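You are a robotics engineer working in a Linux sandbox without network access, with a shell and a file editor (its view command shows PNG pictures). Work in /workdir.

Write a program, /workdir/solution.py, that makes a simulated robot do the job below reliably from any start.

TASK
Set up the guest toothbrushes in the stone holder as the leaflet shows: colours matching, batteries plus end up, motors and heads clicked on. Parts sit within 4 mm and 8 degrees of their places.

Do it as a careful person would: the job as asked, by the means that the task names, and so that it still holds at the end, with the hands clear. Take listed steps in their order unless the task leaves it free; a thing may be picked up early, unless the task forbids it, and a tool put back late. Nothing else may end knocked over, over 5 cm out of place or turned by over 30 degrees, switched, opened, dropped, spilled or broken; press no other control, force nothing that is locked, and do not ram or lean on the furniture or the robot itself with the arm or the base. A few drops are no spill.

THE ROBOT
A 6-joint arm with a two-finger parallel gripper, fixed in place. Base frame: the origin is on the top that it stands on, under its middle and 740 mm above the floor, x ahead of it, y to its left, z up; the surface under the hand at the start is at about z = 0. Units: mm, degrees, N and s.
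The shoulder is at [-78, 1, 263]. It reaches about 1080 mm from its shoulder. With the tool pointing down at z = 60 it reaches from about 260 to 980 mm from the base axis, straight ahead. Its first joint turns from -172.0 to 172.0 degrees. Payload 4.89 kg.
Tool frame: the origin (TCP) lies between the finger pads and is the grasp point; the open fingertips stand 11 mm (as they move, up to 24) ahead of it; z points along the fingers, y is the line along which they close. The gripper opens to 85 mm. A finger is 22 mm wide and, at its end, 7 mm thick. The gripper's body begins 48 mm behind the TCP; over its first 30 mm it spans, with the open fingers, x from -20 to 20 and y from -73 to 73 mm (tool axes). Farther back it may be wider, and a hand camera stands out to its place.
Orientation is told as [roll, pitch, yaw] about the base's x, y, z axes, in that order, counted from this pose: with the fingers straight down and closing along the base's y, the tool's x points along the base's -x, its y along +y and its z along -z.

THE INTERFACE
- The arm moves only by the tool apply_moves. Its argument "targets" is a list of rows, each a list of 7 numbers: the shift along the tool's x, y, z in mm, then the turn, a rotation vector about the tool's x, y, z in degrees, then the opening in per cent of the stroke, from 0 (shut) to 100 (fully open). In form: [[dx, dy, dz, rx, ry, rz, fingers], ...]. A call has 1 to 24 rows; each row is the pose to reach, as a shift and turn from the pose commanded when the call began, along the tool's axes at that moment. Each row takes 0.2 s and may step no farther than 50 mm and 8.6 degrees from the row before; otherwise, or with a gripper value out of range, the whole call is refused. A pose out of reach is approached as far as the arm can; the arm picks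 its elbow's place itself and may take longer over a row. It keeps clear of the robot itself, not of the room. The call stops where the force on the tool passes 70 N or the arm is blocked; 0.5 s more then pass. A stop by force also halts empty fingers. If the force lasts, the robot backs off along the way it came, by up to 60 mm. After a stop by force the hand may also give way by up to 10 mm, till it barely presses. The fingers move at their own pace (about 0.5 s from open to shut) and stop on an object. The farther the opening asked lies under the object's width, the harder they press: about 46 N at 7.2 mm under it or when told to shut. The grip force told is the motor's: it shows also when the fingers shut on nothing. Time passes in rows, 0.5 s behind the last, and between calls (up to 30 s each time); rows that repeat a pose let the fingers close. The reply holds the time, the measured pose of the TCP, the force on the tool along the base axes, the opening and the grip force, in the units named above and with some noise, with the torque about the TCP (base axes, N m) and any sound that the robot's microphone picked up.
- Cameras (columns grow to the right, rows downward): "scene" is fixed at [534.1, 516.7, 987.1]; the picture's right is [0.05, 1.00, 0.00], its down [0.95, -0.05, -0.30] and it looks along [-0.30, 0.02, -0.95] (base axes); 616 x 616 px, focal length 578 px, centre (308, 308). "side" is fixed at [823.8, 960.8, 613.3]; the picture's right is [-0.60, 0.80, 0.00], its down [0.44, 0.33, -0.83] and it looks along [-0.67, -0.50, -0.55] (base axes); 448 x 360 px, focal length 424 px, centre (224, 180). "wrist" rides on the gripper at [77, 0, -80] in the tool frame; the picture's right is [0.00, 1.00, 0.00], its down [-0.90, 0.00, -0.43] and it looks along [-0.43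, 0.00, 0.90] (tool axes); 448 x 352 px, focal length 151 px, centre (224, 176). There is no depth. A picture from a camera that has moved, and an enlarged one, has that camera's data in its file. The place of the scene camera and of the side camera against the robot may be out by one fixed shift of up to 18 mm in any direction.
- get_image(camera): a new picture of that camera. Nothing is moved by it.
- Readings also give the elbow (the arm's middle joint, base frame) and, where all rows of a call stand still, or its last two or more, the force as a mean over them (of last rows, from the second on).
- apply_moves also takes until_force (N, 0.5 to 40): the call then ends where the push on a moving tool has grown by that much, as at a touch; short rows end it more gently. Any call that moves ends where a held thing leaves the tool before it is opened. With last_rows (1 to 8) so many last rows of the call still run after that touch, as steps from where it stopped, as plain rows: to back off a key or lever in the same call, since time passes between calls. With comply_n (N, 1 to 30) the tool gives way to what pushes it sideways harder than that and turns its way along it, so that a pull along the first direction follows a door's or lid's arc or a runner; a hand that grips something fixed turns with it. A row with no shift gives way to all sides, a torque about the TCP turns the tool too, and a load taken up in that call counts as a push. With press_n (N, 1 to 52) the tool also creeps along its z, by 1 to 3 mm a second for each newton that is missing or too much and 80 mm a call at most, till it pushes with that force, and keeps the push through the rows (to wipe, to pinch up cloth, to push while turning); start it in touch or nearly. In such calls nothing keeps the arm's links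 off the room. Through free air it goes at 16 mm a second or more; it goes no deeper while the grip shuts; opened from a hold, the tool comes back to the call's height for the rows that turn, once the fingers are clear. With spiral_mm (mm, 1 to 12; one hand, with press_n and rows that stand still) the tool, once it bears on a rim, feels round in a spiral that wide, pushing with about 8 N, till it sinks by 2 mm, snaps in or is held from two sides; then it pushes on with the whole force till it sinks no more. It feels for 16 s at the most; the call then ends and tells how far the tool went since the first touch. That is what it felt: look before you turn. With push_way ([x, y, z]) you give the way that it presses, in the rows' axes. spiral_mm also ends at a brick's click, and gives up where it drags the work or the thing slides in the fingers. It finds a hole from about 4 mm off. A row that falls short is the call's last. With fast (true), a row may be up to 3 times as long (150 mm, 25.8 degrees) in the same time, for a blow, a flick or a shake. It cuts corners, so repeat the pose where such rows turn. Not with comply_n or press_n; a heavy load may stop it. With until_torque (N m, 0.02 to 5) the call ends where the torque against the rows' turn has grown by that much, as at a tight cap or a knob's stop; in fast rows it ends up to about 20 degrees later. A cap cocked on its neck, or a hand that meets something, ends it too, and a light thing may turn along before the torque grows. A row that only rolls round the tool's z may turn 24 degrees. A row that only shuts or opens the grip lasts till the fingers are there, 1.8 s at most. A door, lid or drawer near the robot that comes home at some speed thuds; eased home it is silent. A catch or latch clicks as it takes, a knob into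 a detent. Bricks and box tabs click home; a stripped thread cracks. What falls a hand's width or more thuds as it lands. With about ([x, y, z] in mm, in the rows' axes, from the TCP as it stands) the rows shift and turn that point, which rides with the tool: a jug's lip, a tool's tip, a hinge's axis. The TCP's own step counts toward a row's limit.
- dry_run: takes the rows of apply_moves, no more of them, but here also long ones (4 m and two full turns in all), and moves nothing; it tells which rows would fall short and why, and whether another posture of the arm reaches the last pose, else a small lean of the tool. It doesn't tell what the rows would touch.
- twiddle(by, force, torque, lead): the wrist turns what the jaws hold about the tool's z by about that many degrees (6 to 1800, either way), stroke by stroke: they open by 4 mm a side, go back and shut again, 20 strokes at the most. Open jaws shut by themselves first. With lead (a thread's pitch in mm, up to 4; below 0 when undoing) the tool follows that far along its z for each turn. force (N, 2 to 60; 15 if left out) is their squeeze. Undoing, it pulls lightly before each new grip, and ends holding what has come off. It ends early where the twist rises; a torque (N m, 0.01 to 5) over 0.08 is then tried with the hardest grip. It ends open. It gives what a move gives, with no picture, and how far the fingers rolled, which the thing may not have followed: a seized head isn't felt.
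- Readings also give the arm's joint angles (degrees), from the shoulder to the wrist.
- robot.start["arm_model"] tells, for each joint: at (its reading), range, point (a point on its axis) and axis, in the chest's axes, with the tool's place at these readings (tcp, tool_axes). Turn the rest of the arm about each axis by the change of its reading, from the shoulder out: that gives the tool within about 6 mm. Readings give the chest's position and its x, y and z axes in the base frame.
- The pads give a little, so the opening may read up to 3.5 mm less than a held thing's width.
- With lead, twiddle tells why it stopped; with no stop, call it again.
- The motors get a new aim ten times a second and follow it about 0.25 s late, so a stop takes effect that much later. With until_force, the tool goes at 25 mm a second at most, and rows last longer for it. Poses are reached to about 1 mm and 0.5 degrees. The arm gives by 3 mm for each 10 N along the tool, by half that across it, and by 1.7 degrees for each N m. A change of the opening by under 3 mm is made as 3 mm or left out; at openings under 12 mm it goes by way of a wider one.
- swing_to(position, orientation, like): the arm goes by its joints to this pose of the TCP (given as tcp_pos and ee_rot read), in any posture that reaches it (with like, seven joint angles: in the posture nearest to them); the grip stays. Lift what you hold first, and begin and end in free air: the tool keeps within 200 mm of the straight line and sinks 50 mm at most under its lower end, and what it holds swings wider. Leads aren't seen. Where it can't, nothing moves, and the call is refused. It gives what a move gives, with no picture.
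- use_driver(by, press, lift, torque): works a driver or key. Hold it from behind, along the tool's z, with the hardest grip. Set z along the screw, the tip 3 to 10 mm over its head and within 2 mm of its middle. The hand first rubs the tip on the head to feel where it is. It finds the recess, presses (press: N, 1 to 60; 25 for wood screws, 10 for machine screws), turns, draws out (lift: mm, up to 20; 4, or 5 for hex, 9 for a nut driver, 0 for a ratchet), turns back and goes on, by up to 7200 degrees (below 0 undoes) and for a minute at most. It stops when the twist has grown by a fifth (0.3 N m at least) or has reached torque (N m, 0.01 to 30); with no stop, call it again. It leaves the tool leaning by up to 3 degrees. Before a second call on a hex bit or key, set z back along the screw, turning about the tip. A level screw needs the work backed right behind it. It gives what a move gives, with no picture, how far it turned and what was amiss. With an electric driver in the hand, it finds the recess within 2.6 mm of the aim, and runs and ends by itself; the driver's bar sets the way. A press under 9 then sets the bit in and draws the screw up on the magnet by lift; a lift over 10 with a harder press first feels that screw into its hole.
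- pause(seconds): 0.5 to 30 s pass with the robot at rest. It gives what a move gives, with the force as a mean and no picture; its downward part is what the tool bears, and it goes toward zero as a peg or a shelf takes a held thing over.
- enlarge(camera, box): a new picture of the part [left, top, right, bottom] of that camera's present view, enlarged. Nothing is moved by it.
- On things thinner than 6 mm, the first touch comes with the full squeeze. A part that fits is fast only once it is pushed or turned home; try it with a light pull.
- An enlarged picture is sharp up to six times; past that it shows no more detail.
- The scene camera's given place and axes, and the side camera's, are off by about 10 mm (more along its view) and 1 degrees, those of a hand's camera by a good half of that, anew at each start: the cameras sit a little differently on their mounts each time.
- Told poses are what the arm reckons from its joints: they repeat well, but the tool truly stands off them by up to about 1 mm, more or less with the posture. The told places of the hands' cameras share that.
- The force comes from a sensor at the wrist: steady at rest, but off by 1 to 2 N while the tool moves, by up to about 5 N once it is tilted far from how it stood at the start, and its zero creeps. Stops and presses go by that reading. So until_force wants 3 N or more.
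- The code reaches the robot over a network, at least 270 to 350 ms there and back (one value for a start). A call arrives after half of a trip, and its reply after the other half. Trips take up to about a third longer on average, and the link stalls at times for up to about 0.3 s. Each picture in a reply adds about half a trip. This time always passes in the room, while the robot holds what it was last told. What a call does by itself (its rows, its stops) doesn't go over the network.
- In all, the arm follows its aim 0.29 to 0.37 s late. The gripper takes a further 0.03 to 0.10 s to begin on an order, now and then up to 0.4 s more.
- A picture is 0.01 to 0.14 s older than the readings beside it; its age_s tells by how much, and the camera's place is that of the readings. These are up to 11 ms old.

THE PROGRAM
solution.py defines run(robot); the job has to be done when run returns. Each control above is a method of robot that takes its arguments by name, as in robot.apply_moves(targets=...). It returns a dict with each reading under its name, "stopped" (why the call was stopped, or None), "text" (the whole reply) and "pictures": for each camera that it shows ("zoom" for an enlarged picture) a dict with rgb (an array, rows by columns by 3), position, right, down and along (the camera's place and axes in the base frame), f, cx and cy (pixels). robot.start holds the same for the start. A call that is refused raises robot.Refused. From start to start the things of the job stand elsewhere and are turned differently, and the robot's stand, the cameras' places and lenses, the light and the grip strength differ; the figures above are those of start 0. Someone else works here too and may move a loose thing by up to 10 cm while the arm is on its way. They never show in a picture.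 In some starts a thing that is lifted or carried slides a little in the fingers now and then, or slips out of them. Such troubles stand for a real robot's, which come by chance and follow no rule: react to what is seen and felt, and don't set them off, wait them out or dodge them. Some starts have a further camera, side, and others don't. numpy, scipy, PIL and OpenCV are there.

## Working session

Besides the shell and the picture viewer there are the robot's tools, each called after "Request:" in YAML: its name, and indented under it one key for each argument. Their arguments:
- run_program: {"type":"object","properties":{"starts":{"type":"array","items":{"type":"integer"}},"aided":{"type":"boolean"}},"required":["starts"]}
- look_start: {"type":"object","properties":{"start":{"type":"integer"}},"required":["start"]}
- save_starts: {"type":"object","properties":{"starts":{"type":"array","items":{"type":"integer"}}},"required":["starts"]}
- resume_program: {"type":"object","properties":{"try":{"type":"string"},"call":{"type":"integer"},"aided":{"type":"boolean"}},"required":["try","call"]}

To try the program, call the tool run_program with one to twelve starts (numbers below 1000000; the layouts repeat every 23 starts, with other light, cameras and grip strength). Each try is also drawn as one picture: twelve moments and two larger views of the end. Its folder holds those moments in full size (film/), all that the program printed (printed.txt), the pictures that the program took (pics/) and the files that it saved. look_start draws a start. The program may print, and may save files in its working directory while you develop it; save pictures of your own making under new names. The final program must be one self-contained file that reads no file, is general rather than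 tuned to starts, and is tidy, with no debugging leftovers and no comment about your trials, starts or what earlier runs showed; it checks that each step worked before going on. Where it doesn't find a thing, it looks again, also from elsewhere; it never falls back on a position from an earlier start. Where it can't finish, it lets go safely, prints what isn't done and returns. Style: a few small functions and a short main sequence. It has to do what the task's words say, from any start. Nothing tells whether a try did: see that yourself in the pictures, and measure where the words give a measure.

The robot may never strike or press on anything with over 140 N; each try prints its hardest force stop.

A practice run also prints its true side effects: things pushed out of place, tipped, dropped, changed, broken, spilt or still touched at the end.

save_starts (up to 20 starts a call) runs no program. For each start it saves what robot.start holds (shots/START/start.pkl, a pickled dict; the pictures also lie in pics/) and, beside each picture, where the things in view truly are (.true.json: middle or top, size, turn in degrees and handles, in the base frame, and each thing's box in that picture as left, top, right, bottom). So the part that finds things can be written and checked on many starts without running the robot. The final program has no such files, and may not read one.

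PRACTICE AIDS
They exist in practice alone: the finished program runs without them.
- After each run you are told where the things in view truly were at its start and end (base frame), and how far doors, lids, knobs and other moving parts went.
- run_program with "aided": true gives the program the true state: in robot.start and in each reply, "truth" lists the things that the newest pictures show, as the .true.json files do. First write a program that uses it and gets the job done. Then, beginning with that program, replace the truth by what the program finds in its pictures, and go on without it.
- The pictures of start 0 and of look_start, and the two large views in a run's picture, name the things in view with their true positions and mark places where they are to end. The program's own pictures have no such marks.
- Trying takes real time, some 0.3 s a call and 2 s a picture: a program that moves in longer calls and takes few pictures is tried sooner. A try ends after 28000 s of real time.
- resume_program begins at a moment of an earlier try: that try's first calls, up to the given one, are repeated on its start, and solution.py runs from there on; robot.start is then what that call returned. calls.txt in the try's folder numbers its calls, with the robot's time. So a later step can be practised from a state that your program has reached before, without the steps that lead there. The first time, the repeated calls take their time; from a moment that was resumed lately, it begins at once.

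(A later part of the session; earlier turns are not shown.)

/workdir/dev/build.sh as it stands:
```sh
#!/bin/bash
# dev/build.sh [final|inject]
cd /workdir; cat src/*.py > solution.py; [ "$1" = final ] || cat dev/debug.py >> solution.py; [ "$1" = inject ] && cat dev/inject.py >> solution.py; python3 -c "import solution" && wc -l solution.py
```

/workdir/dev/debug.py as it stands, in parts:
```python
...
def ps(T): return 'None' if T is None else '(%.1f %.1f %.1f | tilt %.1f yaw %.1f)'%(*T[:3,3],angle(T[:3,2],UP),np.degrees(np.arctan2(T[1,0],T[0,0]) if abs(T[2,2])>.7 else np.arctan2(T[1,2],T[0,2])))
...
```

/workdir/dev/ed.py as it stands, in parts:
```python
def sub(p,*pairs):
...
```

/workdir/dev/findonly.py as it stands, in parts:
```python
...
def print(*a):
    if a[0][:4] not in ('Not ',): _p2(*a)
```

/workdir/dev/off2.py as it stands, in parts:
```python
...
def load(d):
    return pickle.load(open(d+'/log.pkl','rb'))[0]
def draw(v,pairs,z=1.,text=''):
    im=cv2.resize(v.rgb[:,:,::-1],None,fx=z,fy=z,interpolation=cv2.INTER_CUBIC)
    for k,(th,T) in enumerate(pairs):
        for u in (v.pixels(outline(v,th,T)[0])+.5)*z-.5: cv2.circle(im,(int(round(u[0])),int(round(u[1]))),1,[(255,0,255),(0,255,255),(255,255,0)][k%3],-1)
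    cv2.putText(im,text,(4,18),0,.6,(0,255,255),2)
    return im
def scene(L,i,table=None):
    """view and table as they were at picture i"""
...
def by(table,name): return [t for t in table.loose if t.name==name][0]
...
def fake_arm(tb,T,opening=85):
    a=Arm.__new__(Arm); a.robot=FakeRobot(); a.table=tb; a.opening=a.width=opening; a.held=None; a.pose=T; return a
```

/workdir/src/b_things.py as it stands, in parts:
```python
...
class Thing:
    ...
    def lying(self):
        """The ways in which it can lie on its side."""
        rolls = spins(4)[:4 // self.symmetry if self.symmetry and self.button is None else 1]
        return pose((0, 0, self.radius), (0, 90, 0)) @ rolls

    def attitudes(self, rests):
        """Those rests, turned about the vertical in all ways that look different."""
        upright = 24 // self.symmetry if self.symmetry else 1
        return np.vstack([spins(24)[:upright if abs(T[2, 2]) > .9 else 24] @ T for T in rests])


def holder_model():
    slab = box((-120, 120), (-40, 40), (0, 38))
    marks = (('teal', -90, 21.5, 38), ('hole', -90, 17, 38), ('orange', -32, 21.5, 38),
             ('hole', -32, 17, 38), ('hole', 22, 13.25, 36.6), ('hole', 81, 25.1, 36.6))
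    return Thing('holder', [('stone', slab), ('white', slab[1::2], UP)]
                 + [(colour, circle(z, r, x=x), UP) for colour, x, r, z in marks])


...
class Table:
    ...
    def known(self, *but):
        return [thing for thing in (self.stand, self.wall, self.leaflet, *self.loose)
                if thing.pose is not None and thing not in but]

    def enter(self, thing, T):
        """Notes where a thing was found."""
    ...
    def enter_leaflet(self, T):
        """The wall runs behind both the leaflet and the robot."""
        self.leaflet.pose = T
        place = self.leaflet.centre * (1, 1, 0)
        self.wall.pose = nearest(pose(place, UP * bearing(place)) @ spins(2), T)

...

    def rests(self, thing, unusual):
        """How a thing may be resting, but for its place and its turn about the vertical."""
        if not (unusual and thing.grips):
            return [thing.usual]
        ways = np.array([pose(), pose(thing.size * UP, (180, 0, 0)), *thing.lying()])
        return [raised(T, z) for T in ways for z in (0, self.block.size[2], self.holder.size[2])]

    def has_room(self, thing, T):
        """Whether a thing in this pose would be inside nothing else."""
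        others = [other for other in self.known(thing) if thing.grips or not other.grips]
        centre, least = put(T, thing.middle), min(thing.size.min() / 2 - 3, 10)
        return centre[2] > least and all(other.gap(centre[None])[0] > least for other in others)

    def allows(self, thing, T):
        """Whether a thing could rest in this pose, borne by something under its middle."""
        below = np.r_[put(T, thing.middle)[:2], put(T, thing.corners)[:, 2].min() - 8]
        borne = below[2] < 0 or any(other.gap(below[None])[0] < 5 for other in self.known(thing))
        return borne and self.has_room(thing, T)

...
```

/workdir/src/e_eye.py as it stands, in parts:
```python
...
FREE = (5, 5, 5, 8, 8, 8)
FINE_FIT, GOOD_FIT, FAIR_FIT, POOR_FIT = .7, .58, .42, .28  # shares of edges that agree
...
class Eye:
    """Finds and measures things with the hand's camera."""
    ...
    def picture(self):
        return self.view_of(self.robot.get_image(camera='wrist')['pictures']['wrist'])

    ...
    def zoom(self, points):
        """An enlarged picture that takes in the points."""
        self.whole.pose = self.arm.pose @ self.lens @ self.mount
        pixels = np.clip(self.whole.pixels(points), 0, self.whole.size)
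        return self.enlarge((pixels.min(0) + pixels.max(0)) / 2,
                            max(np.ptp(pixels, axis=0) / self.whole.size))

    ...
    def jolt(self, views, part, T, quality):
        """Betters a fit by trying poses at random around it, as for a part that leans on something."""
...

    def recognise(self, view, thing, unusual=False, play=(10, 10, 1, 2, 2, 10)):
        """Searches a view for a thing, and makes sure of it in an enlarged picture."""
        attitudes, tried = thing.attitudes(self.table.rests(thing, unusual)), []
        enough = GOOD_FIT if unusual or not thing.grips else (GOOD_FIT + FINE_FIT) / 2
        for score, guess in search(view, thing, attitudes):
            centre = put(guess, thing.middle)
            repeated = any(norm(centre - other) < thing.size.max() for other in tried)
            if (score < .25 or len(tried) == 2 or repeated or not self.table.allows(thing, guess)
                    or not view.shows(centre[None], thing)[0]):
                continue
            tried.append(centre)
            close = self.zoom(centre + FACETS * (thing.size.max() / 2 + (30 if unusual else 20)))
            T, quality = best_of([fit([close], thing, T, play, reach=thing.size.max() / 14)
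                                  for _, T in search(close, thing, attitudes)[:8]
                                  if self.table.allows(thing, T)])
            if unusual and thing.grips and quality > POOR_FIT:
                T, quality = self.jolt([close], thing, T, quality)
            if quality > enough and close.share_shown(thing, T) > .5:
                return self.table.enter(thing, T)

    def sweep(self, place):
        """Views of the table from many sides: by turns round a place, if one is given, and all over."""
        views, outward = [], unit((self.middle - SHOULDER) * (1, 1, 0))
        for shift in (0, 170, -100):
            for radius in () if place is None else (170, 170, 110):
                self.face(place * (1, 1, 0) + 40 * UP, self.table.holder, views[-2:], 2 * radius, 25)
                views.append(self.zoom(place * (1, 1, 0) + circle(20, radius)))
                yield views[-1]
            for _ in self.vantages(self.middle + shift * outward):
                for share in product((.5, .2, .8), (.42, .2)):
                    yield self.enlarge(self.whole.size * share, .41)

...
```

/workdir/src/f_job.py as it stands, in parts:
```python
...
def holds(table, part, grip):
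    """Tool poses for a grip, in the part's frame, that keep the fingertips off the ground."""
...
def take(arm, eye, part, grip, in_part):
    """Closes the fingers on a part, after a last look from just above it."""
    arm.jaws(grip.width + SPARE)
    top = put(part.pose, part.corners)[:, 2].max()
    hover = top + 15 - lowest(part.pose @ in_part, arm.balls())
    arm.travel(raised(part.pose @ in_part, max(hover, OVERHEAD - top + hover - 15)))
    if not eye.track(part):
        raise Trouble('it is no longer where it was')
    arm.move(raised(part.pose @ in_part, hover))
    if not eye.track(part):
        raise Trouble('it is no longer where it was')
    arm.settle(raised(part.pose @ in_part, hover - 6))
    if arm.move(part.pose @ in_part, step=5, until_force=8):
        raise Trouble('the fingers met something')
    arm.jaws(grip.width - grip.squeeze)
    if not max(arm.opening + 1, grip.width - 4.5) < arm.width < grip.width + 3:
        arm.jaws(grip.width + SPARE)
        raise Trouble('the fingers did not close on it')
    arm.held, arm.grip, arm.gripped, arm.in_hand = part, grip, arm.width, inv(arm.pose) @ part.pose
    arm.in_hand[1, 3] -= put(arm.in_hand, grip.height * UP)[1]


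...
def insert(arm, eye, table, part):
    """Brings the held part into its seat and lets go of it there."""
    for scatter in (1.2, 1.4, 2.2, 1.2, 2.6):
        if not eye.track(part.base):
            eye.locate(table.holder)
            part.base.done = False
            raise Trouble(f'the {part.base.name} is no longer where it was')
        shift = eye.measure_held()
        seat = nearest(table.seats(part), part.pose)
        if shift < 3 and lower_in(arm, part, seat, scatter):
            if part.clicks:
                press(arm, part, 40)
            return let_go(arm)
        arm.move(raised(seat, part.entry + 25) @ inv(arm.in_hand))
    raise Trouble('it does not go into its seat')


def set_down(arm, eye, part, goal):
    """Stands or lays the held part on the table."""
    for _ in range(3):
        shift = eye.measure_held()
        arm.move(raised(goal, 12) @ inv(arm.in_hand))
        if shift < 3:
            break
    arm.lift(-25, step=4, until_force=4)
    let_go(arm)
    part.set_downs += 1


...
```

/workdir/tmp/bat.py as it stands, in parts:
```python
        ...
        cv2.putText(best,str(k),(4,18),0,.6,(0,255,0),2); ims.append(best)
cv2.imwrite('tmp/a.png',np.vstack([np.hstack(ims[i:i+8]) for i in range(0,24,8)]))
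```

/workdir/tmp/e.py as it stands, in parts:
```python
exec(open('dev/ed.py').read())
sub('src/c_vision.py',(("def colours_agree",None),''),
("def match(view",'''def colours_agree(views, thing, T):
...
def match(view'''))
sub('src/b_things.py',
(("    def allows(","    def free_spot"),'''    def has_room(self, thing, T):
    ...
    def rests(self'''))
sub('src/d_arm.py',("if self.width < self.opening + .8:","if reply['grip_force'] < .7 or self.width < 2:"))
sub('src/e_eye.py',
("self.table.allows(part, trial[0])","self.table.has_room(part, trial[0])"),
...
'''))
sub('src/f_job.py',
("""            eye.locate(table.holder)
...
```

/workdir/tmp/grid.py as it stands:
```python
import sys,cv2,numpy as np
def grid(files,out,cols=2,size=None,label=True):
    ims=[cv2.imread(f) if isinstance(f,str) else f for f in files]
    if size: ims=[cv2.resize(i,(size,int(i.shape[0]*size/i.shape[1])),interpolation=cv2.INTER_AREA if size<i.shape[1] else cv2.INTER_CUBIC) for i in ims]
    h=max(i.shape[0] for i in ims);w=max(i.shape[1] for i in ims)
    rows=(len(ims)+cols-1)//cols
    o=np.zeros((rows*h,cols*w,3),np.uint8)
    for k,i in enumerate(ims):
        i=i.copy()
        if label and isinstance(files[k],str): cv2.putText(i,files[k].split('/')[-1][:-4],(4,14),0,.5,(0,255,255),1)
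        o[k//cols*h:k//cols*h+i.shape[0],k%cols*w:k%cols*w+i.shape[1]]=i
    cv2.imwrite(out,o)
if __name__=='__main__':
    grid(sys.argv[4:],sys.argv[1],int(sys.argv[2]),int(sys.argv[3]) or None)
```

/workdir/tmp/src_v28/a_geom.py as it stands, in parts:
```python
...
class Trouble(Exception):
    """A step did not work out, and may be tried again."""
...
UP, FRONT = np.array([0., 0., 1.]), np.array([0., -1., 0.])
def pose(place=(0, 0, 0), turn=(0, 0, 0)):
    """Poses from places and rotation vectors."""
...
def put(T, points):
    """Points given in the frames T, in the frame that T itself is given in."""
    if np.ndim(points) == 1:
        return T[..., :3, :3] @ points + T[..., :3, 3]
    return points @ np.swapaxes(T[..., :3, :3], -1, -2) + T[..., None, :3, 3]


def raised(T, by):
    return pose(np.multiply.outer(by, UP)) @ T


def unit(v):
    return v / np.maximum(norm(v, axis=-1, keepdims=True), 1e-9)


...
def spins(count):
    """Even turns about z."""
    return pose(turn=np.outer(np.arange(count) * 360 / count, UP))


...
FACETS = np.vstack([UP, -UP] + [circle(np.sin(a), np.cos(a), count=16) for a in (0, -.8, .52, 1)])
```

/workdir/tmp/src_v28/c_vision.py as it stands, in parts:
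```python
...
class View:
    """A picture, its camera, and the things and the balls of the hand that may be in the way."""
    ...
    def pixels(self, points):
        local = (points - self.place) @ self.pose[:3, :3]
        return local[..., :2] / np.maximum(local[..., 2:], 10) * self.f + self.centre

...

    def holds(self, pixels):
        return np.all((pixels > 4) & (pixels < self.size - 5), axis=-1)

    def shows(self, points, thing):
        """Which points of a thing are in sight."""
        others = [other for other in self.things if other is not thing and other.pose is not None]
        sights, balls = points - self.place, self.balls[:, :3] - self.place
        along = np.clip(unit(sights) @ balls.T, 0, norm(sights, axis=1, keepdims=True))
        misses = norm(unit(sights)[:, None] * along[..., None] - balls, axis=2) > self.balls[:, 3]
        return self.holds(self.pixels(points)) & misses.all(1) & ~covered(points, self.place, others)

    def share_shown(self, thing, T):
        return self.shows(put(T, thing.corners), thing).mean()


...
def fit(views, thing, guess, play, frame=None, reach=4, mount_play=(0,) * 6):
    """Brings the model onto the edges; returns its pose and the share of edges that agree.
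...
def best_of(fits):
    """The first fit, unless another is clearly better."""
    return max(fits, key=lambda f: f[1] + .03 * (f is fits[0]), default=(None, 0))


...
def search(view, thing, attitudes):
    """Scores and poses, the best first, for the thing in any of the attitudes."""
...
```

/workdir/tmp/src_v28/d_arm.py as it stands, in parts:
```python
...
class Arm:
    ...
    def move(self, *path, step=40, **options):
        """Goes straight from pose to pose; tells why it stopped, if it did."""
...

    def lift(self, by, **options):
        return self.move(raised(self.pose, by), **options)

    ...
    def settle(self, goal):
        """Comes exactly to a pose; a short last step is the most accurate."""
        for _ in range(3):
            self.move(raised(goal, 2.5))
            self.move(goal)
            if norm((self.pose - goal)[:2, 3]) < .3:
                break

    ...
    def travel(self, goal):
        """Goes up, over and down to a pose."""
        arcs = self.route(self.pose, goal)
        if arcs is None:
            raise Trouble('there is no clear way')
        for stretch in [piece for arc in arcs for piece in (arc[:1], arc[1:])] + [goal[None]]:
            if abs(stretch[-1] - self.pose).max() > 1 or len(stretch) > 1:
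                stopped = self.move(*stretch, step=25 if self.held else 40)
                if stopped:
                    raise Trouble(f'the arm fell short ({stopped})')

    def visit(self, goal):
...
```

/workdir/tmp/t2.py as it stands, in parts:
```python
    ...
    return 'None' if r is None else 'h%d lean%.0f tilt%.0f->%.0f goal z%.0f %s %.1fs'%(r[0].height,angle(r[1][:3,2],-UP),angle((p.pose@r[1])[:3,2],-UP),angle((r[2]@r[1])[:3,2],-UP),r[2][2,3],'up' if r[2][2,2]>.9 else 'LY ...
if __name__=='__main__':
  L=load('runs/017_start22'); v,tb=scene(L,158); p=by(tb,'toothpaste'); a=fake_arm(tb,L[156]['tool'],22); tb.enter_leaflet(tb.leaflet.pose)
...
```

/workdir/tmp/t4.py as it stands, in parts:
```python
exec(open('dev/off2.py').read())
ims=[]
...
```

```bash
cd /workdir && cut -c1-150 runs/031_start132/log.txt
```

```text
5|1 recognise holder (114.2 543.9 0.0 | tilt 0.0 yaw -142.2) 0.92 err [-6.8  2.9  0. ] yaw -142.0 tilt 0
31|12 bearings (121.8 541.3 0.0 | tilt 0.0 yaw -141.9) (-35.9 694.6 0.0 | tilt 0.0 yaw 43.3) [ 5.5 -2.6  4. ] [-0.3  0.2 -0.2] [139.  140.  134.5] q0.
35|14 recognise peg block (316.0 728.7 0.0 | tilt 0.0 yaw 23.0) 0.83 err [ 0.   0.7 -6. ] yaw 23.0 tilt 0
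36|15 recognise teal handle None 0.17 
37|16 recognise orange handle (192.9 421.4 0.0 | tilt 0.0 yaw 2.1) 0.89 err [ 0.9 -0.6 -0.4] yaw -61.0 tilt 0
38|17 recognise battery for the teal handle (193.9 684.2 0.0 | tilt 0.0 yaw 0.6) 0.83 err [-0.1  0.2 -0.5] yaw 140.0 tilt 0
39|18 recognise teal motor None 0.61 
40|19 recognise orange motor None 0 
41|20 recognise teal head (337.5 737.2 20.2 | tilt 0.2 yaw 23.3) 0.89 err [ 0.5 -0.  -0.8] yaw 23.0 tilt 0
42|21 recognise orange head (379.8 755.3 20.1 | tilt 0.2 yaw 22.9) 0.94 err [ 0.8  0.  -0.9] yaw 23.0 tilt 0
43|22 recognise cup (173.2 754.3 0.0 | tilt 0.0 yaw -1.5) 0.9 err [ 0.2  0.3 -0.5] yaw -110.0 tilt 0
45|24 recognise toothpaste (461.8 623.9 0.0 | tilt 0.0 yaw 62.0) 0.91 err [ 0.8 -0.1 -0.4] yaw 63.0 tilt 0
49|28 recognise teal motor None 0.56 
50|29 recognise orange motor None 0 
55|32 recognise teal handle None 0.18 
56|33 recognise battery for the orange handle (260.1 539.9 0.0 | tilt 0.0 yaw -0.8) 0.85 err [ 1.1 -0.1 -0.5] yaw 87.0 tilt 0
57|34 recognise teal motor (-77.4 585.4 15.0 | tilt 90.9 yaw -83.0) 0.83 err [ 0.7 -0.3  0.3] yaw -83.0 tilt 91
60|37 recognise orange motor None 0.2 
63|40 recognise orange motor (-116.2 408.1 14.1 | tilt 90.5 yaw 70.4) 0.81 err [ 1.3 -0.6 -0.3] yaw 71.0 tilt 91
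65|42 recognise teal handle (-97.1 334.3 0.0 | tilt 0.0 yaw 2.3) 0.95 err [ 0.9  0.3 -0.4] yaw -129.0 tilt 0
65|42 PRINT Gave up: stop.
66|42 cpu 20 wall 68
```

```bash
cd /workdir && cat > tmp/t5.py <<'E'
exec(open('dev/off2.py').read())
import json
L=load('runs/031_start132'); v,tb=scene(L,len(L)-1); tb.enter_leaflet(tb.leaflet.pose)
h=by(tb,'teal handle'); m=by(tb,'teal motor'); Th=pose((-97.1,334.3,0)); Tm=m.pose
files=sorted(glob.glob('runs/030_start132/pics/*.json'),key=lambda f:int(f.split('/')[-1].split('_')[0]))
print([f.split('/')[-1] for f in files[:8]], files[-1])
def view(f):
    c=json.load(open(f)); c['rgb']=cv2.imread(f[:-4]+'png')[:,:,::-1].copy()
    return View(c,L[-1]['mount'],L[-1]['stone'],tb.known(),np.zeros((0,4)))
if __name__=='__main__':
  ims=[]
  for f in files[16:92]:
    v=view(f); out=[]
    for t,T in((h,Th),(m,Tm)):
        if v.holds(v.pixels(put(T,t.middle))): out.append('%s q%.2f px%s'%(t.name[5],fit([v],t,T,(10,10,1,2,2,10),reach=5)[1],np.int32(v.pixels(put(T,t.middle)))))
    if out:
        n=f.split('/')[-1][:3]; print(n,'f%.0f'%v.f,np.int32(v.place),*out); ims.append(cv2.resize(draw(v,[],text=n),(256,201)))
  ims+=[ims[0]*0]*(-len(ims)%7)
  cv2.imwrite('tmp/a.png',np.vstack([np.hstack(ims[i:i+7]) for i in range(0,len(ims),7)]))
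E
python3 tmp/t5.py
```

```text
['000_wrist.json', '000_scene.json', '000_side.json', '005_wrist.json', '006_zoom.json', '008_zoom.json', '012_wrist.json', '013_zoom.json'] runs/030_start132/pics/2587_zoom.json
052 f898 [356 576 466] h q0.60 px[297 234]
069 f367 [165 437 465] m q0.85 px[428 135]
070 f898 [165 437 465] m q0.82 px[198 105]
071 f367 [165 437 465] m q0.85 px[428 320]
072 f898 [165 437 465] m q0.81 px[192 147]
076 f367 [165 437 465] m q0.84 px[107 136]
077 f898 [165 437 465] m q0.81 px[192 153]
079 f367 [165 437 465] h q0.93 px[174  88] m q0.85 px[107 320]
080 f898 [165 437 465] m q0.81 px[192 147]
085 f367 [ 24 631 464] m q0.82 px[122 155]
086 f912 [ 24 631 464] m q0.86 px[257 163]
088 f367 [ 24 631 464] h q0.91 px[222 151]
089 f898 [ 24 631 464] m q0.85 px[253 160]
096 f367 [217 769 466] m q0.91 px[ 40 272]
097 f899 [217 769 466] m q0.89 px[273 211]
099 f367 [217 769 466] m q0.89 px[361 272]
100 f898 [217 769 466] m q0.89 px[273 208]
113 f367 [ 61 796 464] h q0.97 px[ 32 127] m q0.88 px[269 133]
114 f757 [ 61 796 464] m q0.87 px[210 210]
118 f671 [-151  634  181] m q0.88 px[169 260]
124 f766 [-75 412 191] m q0.82 px[185 154]
129 f646 [-126  442  179] m q0.84 px[209 151]
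132 f784 [-68 695 214] m q0.90 px[133 212]
136 f341 [-162  672  356] h q0.97 px[  7 117] m q0.76 px[199 205]
137 f898 [-162  672  356] m q0.85 px[186 177]
140 f630 [-179  631  195] m q0.86 px[178 179]
144 f491 [-28 434 213] m q0.83 px[191 179]
145 f204 [-28 434 213] m q0.87 px[311 147]
151 f586 [-63 423 141] m q0.87 px[235 170]
153 f616 [-63 422  71] m q0.73 px[238 190]
```

View /workdir/tmp/a.png

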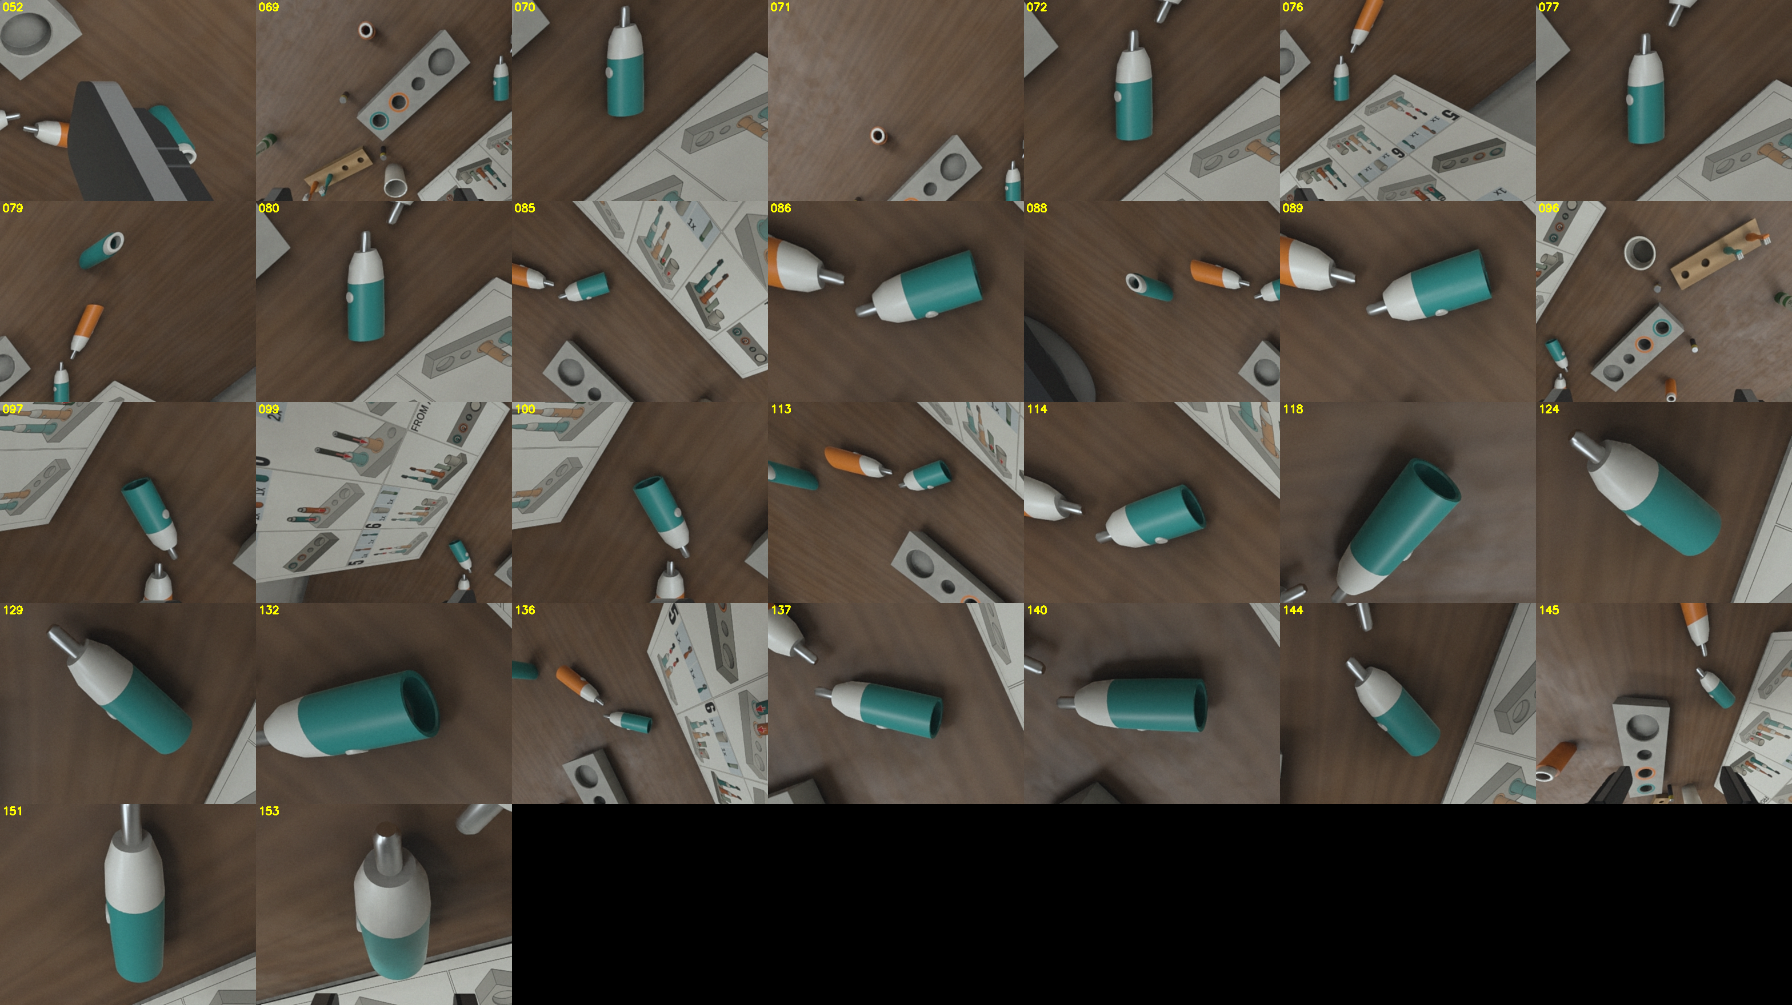

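```bash
cd /workdir && cat > tmp/t6.py <<'E'
__name__='x'
exec(open('tmp/t5.py').read())
F={int(f.split('/')[-1].split('_')[0]):f for f in files}
h.pose=m.pose=None
def rec(n,t,unusual):
    close=view(F[n]); att=t.attitudes(tb.rests(t,unusual))
    r=best_of([fit([close],t,T,(10,10,1,2,2,10),reach=t.size.max()/14) for _,T in search(close,t,att)[:8] if tb.allows(t,T)])
    print(n,t.name,unusual,ps(r[0]),'q%.2f'%r[1]); return close,r[0]
ims=[]
for n,un in((52,0),(70,0),(72,0),(86,0),(97,0),(114,0),(114,1),(137,1)):
    for t in (h,m):
        c,T=rec(n,t,un)
        if t is h and T is not None: ims.append(draw(c,[(t,T)],text=str(n)))
ims=[cv2.resize(i,(336,264)) for i in ims]; ims+=[ims[0]*0]*(-len(ims)%4)
cv2.imwrite('tmp/a.png',np.vstack([np.hstack(ims[i:i+4]) for i in range(0,len(ims),4)]))
print(sorted(F)[10:60])
ims=[cv2.resize(draw(view(F[n]),[],text=str(n)),(224,176)) for n in sorted(F) if 44<n<69]; ims+=[ims[0]*0]*(-len(ims)%6)
a=cv2.imread('tmp/a.png'); cv2.imwrite('tmp/a.png',np.vstack([a]+[np.hstack(ims[i:i+6]) for i in range(0,len(ims),6)]))
E
python3 tmp/t6.py
```

```text
['000_wrist.json', '000_scene.json', '000_side.json', '005_wrist.json', '006_zoom.json', '008_zoom.json', '012_wrist.json', '013_zoom.json'] runs/030_start132/pics/2587_zoom.json
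52 teal handle 0 (-98.0 333.4 -0.0 | tilt 0.8 yaw 2.4) q0.60
52 teal motor 0 (-83.2 342.2 19.4 | tilt 97.3 yaw -147.7) q0.36
70 teal handle 0 (-79.3 568.1 0.0 | tilt 0.4 yaw 0.0) q0.14
70 teal motor 0 (-77.4 585.7 14.9 | tilt 90.9 yaw -83.0) q0.82
72 teal handle 0 (-79.2 567.5 0.0 | tilt 0.4 yaw -1.0) q0.15
72 teal motor 0 (-77.4 585.7 15.0 | tilt 90.8 yaw -83.0) q0.81
86 teal handle 0 (-59.3 536.2 0.0 | tilt 1.0 yaw -1.2) q0.23
86 teal motor 0 (-77.5 585.8 14.7 | tilt 90.6 yaw -83.0) q0.86
97 teal handle 0 (-75.8 572.6 -0.0 | tilt 2.8 yaw 0.7) q0.18
97 teal motor 0 (-78.1 585.5 14.3 | tilt 90.3 yaw -82.7) q0.89
114 teal handle 0 (-79.0 571.8 0.0 | tilt 1.9 yaw 1.2) q0.22
114 teal motor 0 (-77.6 585.4 14.0 | tilt 90.5 yaw -82.9) q0.87
114 teal handle 1 (-78.5 594.2 14.8 | tilt 91.1 yaw -82.9) q0.57
114 teal motor 1 (-77.6 585.4 14.0 | tilt 90.5 yaw -82.9) q0.87
137 teal handle 1 (-79.0 594.0 15.2 | tilt 91.4 yaw -82.8) q0.61
137 teal motor 1 (-77.8 585.4 14.4 | tilt 90.6 yaw -83.1) q0.85
[28, 33, 37, 41, 46, 47, 48, 49, 50, 52, 53, 54, 55, 56, 57, 59, 60, 61, 62, 63, 64, 65, 69, 70, 71, 72, 73, 74, 76, 77, 78, 79, 80, 84, 85, 86, 87, 88, 89, 90, 92, 96, 97, 98, 99, 100, 101, 102, 103, 107]
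```

View /workdir/tmp/a.png

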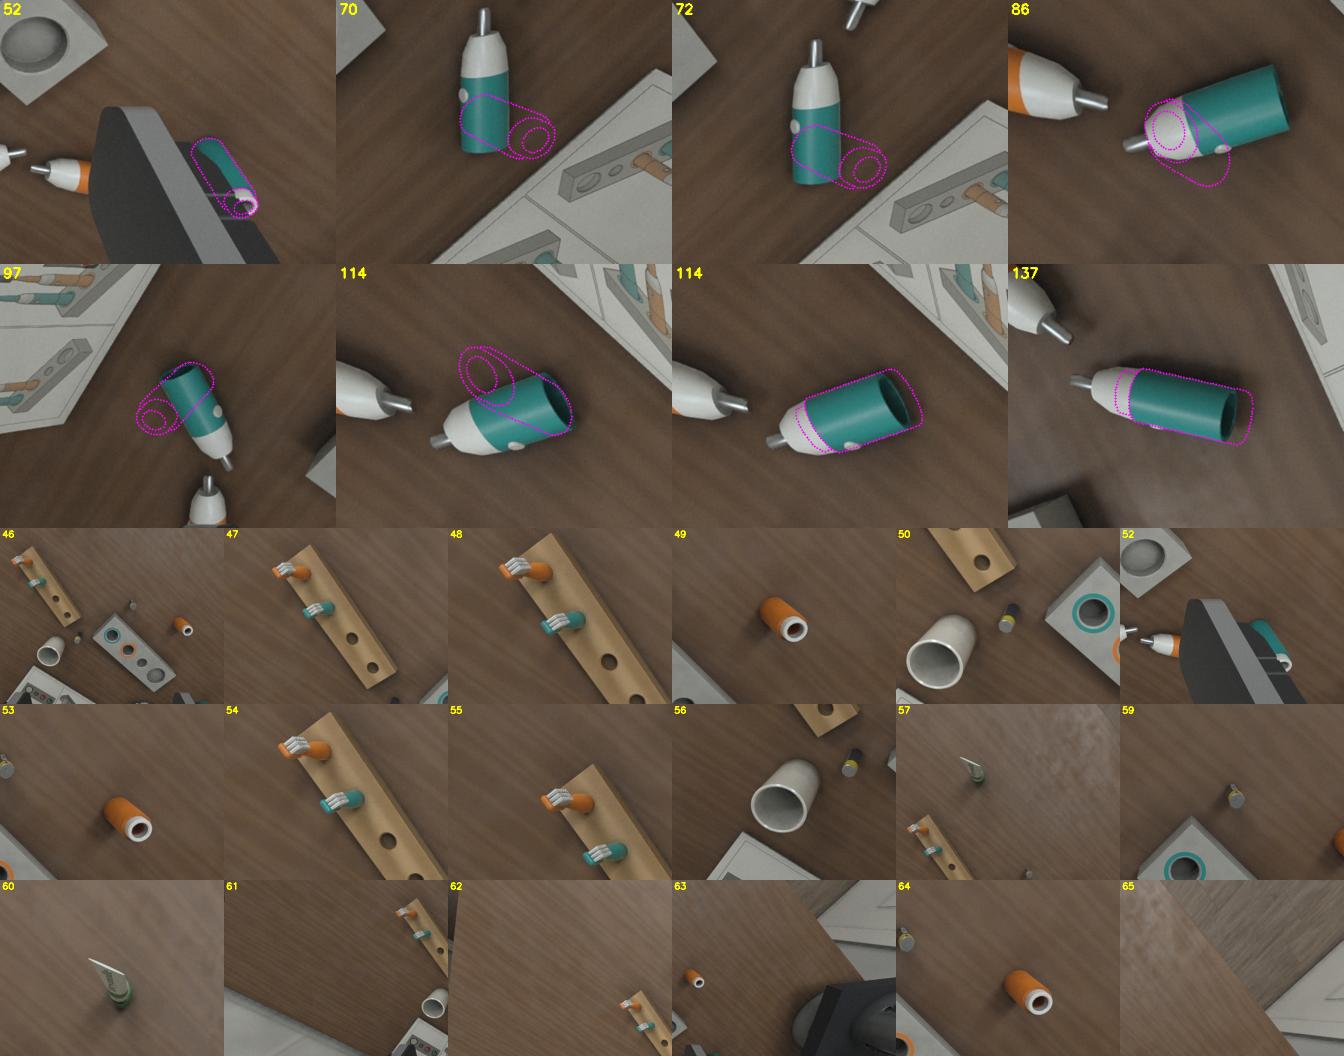

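```bash
cd /workdir
python3 - <<'E'
exec(open('dev/ed.py').read())
sub('src/e_eye.py',
(("    def recognise(self","    def sweep(self"),'''    def examine(self, view, thing, unusual, play):
        """The thing's best fit in a close view; one that is much hidden counts for nothing."""
        guesses = search(view, thing, self.table.attitudes(thing, unusual))[:8]
        T, quality = best_of([fit([view], thing, T, play, reach=thing.size.max() / 14)
                              for _, T in guesses if self.table.allows(thing, T)])
        if unusual and thing.grips and quality > POOR_FIT:
            T, quality = self.jolt([view], thing, T, quality)
        enough, shown = (GOOD_FIT, .5) if unusual or not thing.grips else ((GOOD_FIT + FINE_FIT) / 2, .85)
        return (T, quality) if quality > enough and view.share_shown(thing, T) > shown else (None, 0)

    def identify(self, view, thing, unusual, play):
        """Notes where a close view shows a thing, unless a part that looks like it fits there better."""
        T, quality = self.examine(view, thing, unusual, play)
        for other in self.table.alike(thing, self.arm.held):
            rival, merit = self.examine(view, other, unusual, play)
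            if merit > max(quality, FINE_FIT):
                self.table.enter(other, rival)
            if merit > quality > 0 and view.apart(put(T, thing.middle), put(rival, other.middle)) < 25:
                return
        if quality:
            self.table.enter(thing, T)

    def recognise(self, view, thing, unusual=False, play=(10, 10, 1, 2, 2, 10)):
        """Searches a view for a thing, and makes sure of it in an enlarged picture."""
        tried, radius = [], thing.size.max() / 2 + (30 if unusual else 20)
        for score, guess in search(view, thing, self.table.attitudes(thing, unusual)):
            centre = put(guess, thing.middle)
            if score < .25 or len(tried) == 2 or thing.pose is not None:
                break
            fresh = all(norm(centre - other) > thing.size.max() for other in tried)
            if fresh and self.table.allows(thing, guess) and view.shows(centre[None], thing)[0]:
                tried.append(centre)
                self.identify(self.zoom(centre + FACETS * radius), thing, unusual, play)

'''))
sub('src/c_vision.py',("""    def holds(self, pixels):""",'''    def apart(self, a, b):
        """How far two points lie apart across the line of sight."""
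        return norm(np.cross(unit(b - self.place), a - b))

    def holds(self, pixels):'''))
sub('src/b_things.py',
(("""
    def attitudes(self, rests):""","""

def holder_model"""),""),
(("    def rests(self, thing","    def has_room"),'''    def attitudes(self, thing, unusual):
        """How a thing may be resting, but for its place: in all ways that look different."""
        rests, standing = [thing.usual], 24 // thing.symmetry if thing.symmetry else 1
        if unusual and thing.grips:
            ways = pose(), pose(thing.size * UP, (180, 0, 0)), *thing.lying()
            rests = [raised(T, z) for T in ways for z in (0, self.block.size[2], self.holder.size[2])]
        return np.vstack([spins(24)[:standing if abs(T[2, 2]) > .9 else 24] @ T for T in rests])

    def alike(self, thing, held):
        """The loose parts of a thing's colour that have another shape."""
        return [part for part in self.parts if not part.done and part is not held
                and part.pieces[0][0] == thing.pieces[0][0] and any(part.size != thing.size)]

'''))
sub('src/d_arm.py',("""            self.move(raised(goal, 2.5))
            self.move(goal)
""","""            if self.move(raised(goal, 2.5)) or self.move(goal):
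                raise Trouble('something is in the way')
"""))
E
grep -n "rests\|attitudes" src/*.py dev/*.py | cut -c1-110; cat > tmp/t7.py <<'E'
# replay all logged close looks: does the new identify() accept what was (truly) accepted before?
exec(open('dev/off2.py').read())
from multiprocessing import Pool
def job(d):
    L=load(d); out=[]
    for i,l in enumerate(L[:-1]):
        if l['tag']!='recognise' or not l['fits'] or i<10: continue
        name=l['fits'][0][0]; after=L[i+1]['poses'].get(name)
        v,tb=scene(L,i); t=by(tb,name)
        unusual=any(name in m['poses'] for m in L[:i])
        for p in tb.parts: p.done=p.pose is not None and tb.holder.pose is not None and norm(p.pose[:3,3]-put(tb.holder.pose,np.array(p.seat)))<4
        e=Eye.__new__(Eye); e.table=tb; e.arm=fake_arm(tb,l['tool']); e.random=np.random.default_rng(0); e.arm.held=l['held'] and by(tb,l['held'])
        before={p:p.pose for p in tb.parts}; t0=time.process_time()
        e.identify(v,t,unusual,(10,10,1,2,2,10)); dt=time.process_time()-t0
        msg=''
        if (after is None)!=(t.pose is None): msg='was %s now %s q%.2f share %.2f'%(ps(after),ps(t.pose),max(f[2] for f in l['fits']),v.share_shown(t,after if t.pose is None else t.pose))
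        for p in tb.parts:
            if p is not t and p.pose is not before[p]:
                ref=next((m['poses'][p.name] for m in L[i:] if p.name in m['poses']),None)
                if ref is None or norm(put(ref,p.middle)-p.centre)>4: msg+=' RIVAL %s %s ref %s'%(p.name,ps(p.pose),ps(ref))
        out.append((d,i,name,unusual,after is not None,dt,msg))
    return out
if __name__=='__main__':
    R=sum(Pool(os.cpu_count()).map(job,sorted(glob.glob('runs/02[3567]_*'))),[])
    print(len(R),'accepted before',sum(r[4] for r in R),'unusual',sum(r[3] for r in R),'cpu',np.mean([r[5] for r in R if not r[3]]),np.mean([r[5] for r in R if r[3]]),max(r[5] for r in R))
    for r in R:
        if r[6]: print(r[0][5:],*r[1:4],r[6])
E
nproc; OMP_NUM_THREADS=1 OPENBLAS_NUM_THREADS=1 timeout 570 python3 tmp/t7.py | cut -c1-200 | head -40
```

```text
src/b_things.py:29:    usual: object = field(default_factory=pose)  # how it rests before it is handled
src/b_things.py:175:    def attitudes(self, thing, unusual):
src/b_things.py:177:        rests, standing = [thing.usual], 24 // thing.symmetry if thing.symmetry else 1
src/b_things.py:180:            rests = [raised(T, z) for T in ways for z in (0, self.block.size[2], self.hold
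src/b_things.py:181:        return np.vstack([spins(24)[:standing if abs(T[2, 2]) > .9 else 24] @ T for T in r
src/c_vision.py:240:def search(view, thing, attitudes):
src/c_vision.py:241:    """Scores and poses, the best first, for the thing in any of the attitudes."""
src/c_vision.py:250:        for attitude in attitudes:
src/e_eye.py:3:FLAT = (10, 10, 0, 0, 0, 10)        # the play of a thing that rests on a level top
src/e_eye.py:87:        guesses = search(view, thing, self.table.attitudes(thing, unusual))[:8]
src/e_eye.py:110:        for score, guess in search(view, thing, self.table.attitudes(thing, unusual)):
dev/p1.py:5:    F=search(v,H,H.attitudes([pose()]))
2
771 accepted before 481 unusual 138 cpu 0.3278216888641391 1.8244571048478273 6.452106807999996
023_start1 19 teal motor False was (484.1 289.1 14.0 | tilt 90.4 yaw -126.4) now None q0.88 share 0.75
023_start15 67 battery for the teal handle True was (523.8 548.6 14.3 | tilt 100.4 yaw 140.8) now None q0.71 share 1.00
023_start19 24 cup False was (85.7 886.4 0.0 | tilt 0.0 yaw 10.2) now None q0.80 share 0.78
025_start104 26 cup False was (924.4 -269.6 0.0 | tilt 0.0 yaw -4.9) now None q0.91 share 0.62
026_start0 42 teal head False was (97.3 586.7 20.2 | tilt 4.3 yaw -179.5) now None q0.58 share 0.82
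027_start1 23 teal motor False was (484.1 289.0 14.0 | tilt 90.4 yaw -126.4) now None q0.88 share 0.71
027_start13 16 orange handle False was (329.9 -280.6 0.0 | tilt 0.0 yaw -0.1) now None q0.95 share 0.48
027_start4 75 holder True was (223.0 480.1 0.0 | tilt 0.0 yaw -93.0) now None q0.68 share 0.75
```

```bash
cd /workdir && cat > tmp/t8.py <<'E'
__name__='x'
exec(open('tmp/t5.py').read())
F={int(f.split('/')[-1].split('_')[0]):f for f in files}
e=Eye.__new__(Eye); e.table=tb; e.arm=fake_arm(tb,pose()); e.random=np.random.default_rng(0); P=(10,10,1,2,2,10)
for n,t,un,wrong in ((70,h,0,1),(114,h,1,1),(137,h,1,1),(137,h,1,0),(114,m,1,0)):
    h.pose=None; m.pose=pose((-83,342,14),(0,90,0)) if wrong else None
    e.identify(view(F[n]),t,un,P); print(n,t.name,un,'handle',ps(h.pose),'motor',ps(m.pose))
for un in (0,1):
    v,tb=scene(L,18); e.table=tb; h,m=by(tb,'teal handle'),by(tb,'teal motor'); v2=view(F[52]); v2.balls=v.balls; v2.things=v.things
    print([(ps(r[0]),r[1]) for r in (e.examine(v2,t,un,P) for t in (h,m))], v2.share_shown(h,Th))
    e.identify(v2,m,un,P); print(52,un,'handle',ps(h.pose),'motor',ps(m.pose))
for d,i,name in (('027_start4',75,'holder'),('023_start15',67,'battery for the teal handle')):
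    L2=load('runs/'+d); v,tb=scene(L2,i); e.table=tb; t=by(tb,name); T=L2[i+1]['poses'][name]
    print(d,L2[i]['held'],fit([v],t,T,FREE,reach=3)[1],[round(f[2],2) for f in L2[i]['fits'][:8]],[round(fit([v],t,G,P,reach=t.size.max()/14)[1],2) for _,G in search(v,t,tb.attitudes(t,1))[:8] if tb.allows(t,G)])
E
python3 tmp/t8.py | sed 's/np.float64//g' | tail -n +2
```

```text
70 teal handle 0 handle None motor (-77.4 585.7 14.9 | tilt 90.9 yaw -83.0)
114 teal handle 1 handle None motor (-77.6 585.4 14.0 | tilt 90.5 yaw -82.9)
137 teal handle 1 handle None motor (-77.8 585.4 14.4 | tilt 90.6 yaw -83.1)
137 teal handle 1 handle None motor (-77.8 585.4 14.4 | tilt 90.6 yaw -83.1)
114 teal motor 1 handle None motor (-77.6 585.4 14.0 | tilt 90.5 yaw -82.9)
[('None', 0), ('None', 0)] 0.4861111111111111
52 0 handle None motor None
[('None', 0), ('None', 0)] 0.4861111111111111
52 1 handle None motor None
027_start4 battery for the teal handle 0.6643052888423492 [(0.64), (0.64), (0.62), (0.63), (0.31), (0.68), (0.26), (0.27)] [(0.58), (0.57), (0.57), (0.57), (0.27), (0.32), (0.27), (0.27)]
023_start15 None 0.669420186005454 [(0.36), (0.54), (0.27), (0.24), (0.25), (0.08), (0.18), (0.43)] [(0.36), (0.54), (0.27)]
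```

```bash
cd /workdir && python3 - <<'E'
exec(open('dev/ed.py').read())
sub('src/e_eye.py',
(("    def examine(self","    def recognise(self"),'''    def examine(self, view, thing, unusual, play):
        """The thing's best fit in a close view."""
        guesses = search(view, thing, self.table.attitudes(thing, unusual))[:8]
        best = best_of([fit([view], thing, T, play, reach=thing.size.max() / 14)
                        for _, T in guesses if self.table.allows(thing, T)])
        return self.jolt([view], thing, *best) if unusual and thing.grips and best[1] > POOR_FIT else best

    def identify(self, view, wanted, unusual, play):
        """Notes what a close view shows of a thing and its look-alikes; at each place the best fit wins."""
        fits = {thing: self.examine(view, thing, unusual, play)
                for thing in (wanted, *self.table.alike(wanted, self.arm.held))}
        for thing, (T, quality) in fits.items():
            lenient = thing is wanted and (unusual or not thing.grips)
            enough, shown = (GOOD_FIT, .5) if lenient else (FINE_FIT, .85)
            if quality > enough and view.share_shown(thing, T) > shown and all(
                    view.apart(put(T, thing.middle), put(rival, other.middle)) > 25
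                    for other, (rival, merit) in fits.items() if merit > quality):
                self.table.enter(thing, T)

'''))
E
sed -i "s/print(\[(ps(r\[0\]),r\[1\]) for r in (e.examine(v2,t,un,P) for t in (h,m))\], v2.share_shown(h,Th))/print([(ps(r[0]),round(r[1],2),round(w.share_shown(t,r[0]),2)) for w in (v,v2) for t in (h,m) for r in [e.examine(w,t,un,P)]])/" tmp/t8.py;  python3 tmp/t8.py | sed 's/np.float64//g' | tail -n +2 | head -9; OMP_NUM_THREADS=1 OPENBLAS_NUM_THREADS=1 timeout 540 python3 tmp/t7.py | cut -c1-160 | head -40
```

```text
70 teal handle 0 handle None motor (-77.4 585.7 14.9 | tilt 90.9 yaw -83.0)
114 teal handle 1 handle None motor (-77.6 585.4 14.0 | tilt 90.5 yaw -82.9)
137 teal handle 1 handle None motor (-77.8 585.4 14.4 | tilt 90.6 yaw -83.1)
137 teal handle 1 handle None motor (-77.8 585.4 14.4 | tilt 90.6 yaw -83.1)
114 teal motor 1 handle None motor (-77.6 585.4 14.0 | tilt 90.5 yaw -82.9)
[('(-97.6 333.5 0.0 | tilt 0.6 yaw -1.8)', (0.88), (0.63)), ('(-87.2 340.0 13.3 | tilt 89.1 yaw -148.9)', (0.6), (0.63)), ('(-97.9 333.5 -0.0 | tilt 0.7 yaw 0.2)', (0.96), (0.5)), ('(-87.3 339.8 13.4 | tilt 89.2 yaw -149.7)', (0.7), (0.44))]
52 0 handle None motor None
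[('(-97.6 333.5 0.0 | tilt 0.6 yaw -1.8)', (0.88), (0.63)), ('(-87.0 340.1 13.4 | tilt 89.2 yaw -148.9)', (0.61), (0.63)), ('(-97.9 333.5 -0.0 | tilt 0.7 yaw 0.2)', (0.96), (0.5)), ('(-87.2 339.8 13.5 | tilt 89.2 yaw -149.7)', (0.71), (0.44))]
52 1 handle None motor None
771 accepted before 481 unusual 138 cpu 0.35330300074407617 1.9389825483550727 6.5919777579999845
023_start1 19 teal motor False was (484.1 289.1 14.0 | tilt 90.4 yaw -126.4) now None q0.88 share 0.75
023_start15 67 battery for the teal handle True was (523.8 548.6 14.3 | tilt 100.4 yaw 140.8) now None q0.71 share 1.00
023_start19 24 cup False was (85.7 886.4 0.0 | tilt 0.0 yaw 10.2) now None q0.80 share 0.78
025_start104 26 cup False was (924.4 -269.6 0.0 | tilt 0.0 yaw -4.9) now None q0.91 share 0.62
026_start0 42 teal head False was (97.3 586.7 20.2 | tilt 4.3 yaw -179.5) now None q0.58 share 0.82
027_start1 23 teal motor False was (484.1 289.0 14.0 | tilt 90.4 yaw -126.4) now None q0.88 share 0.71
027_start13 16 orange handle False was (329.9 -280.6 0.0 | tilt 0.0 yaw -0.1) now None q0.95 share 0.48
027_start4 75 holder True was (223.0 480.1 0.0 | tilt 0.0 yaw -93.0) now None q0.68 share 0.75
```

```bash
cd /workdir && grep -h -B1 "SHORT apply" runs/02[3-7]*/log.txt | cut -c1-130 | head -30; python3 - <<'E'
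exec(open('dev/ed.py').read())
sub('src/d_arm.py',("""            if self.move(raised(goal, 2.5)) or self.move(goal):
                raise Trouble('something is in the way')
""","""            self.glide(raised(goal, 2.5))
            self.glide(goal)
"""),
("""    def lift(self, by""",'''    def glide(self, *path, step=40):
        """Moves through what ought to be free air."""
        if stopped := self.move(*path, step=step):
            raise Trouble(f'the arm fell short ({stopped})')

    def lift(self, by'''),
("""                stopped = self.move(*stretch, step=25 if self.held else 40)
                if stopped:
                    raise Trouble(f'the arm fell short ({stopped})')
""","""                self.glide(*stretch, step=25 if self.held else 40)
"""))
sub('src/f_job.py',("    arm.move(raised(part.pose @ in_part, hover))","    arm.glide(raised(part.pose @ in_part, hover))"),
("        arm.move(raised(seat, part.entry + 25)","        arm.glide(raised(seat, part.entry + 25)"),
("        arm.move(raised(goal, 12)","        arm.glide(raised(goal, 12)"))
E
grep -n "\.move(" src/*.py | cut -c1-120
```

```text
82|56 recognise orange head (814.1 -287.6 20.1 | tilt 0.1 yaw -33.9) 0.93 
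86|57  SHORT apply_moves row 7 (row 7: the arm would meet the robot's body; short by 5.0 mm and 2.0 degrees)
--
251|81 PRINT The teal motor: there is no room to grip or push it.
252|81  SHORT apply_moves row 2 (row 2: the arm would meet the robot's body; short by 22.0 mm and 0.0 degrees)
--
2|-1  SHORT apply_moves row 7 (row 7: joint 4 at its end (1 is at the shoulder); short by 24.0 mm and 1.0 degrees)
--
2|-1  SHORT apply_moves row 6 (row 6: joint 4 at its end (1 is at the shoulder); short by 10.0 mm and 1.0 degrees)
src/d_arm.py:160:        if stopped := self.move(*path, step=step):
src/d_arm.py:164:        return self.move(raised(self.pose, by), **options)
src/f_job.py:117:    if arm.move(part.pose @ in_part, step=5, until_force=8):
src/f_job.py:148:        arm.move(raised(goal, -4), step=4, until_force=10 if part.clicks else 6)
src/f_job.py:204:    if arm.move(start, step=5, until_force=8):
src/f_job.py:206:    arm.move(end, step=4, until_force=6)
src/f_job.py:207:    arm.move(start)
src/f_job.py:230:    arm.move(goal @ inv(arm.in_hand))
src/f_job.py:282:        arm.move(over)
```

```bash
cd /workdir && dev/build.sh
```

```text
1522 solution.py
```

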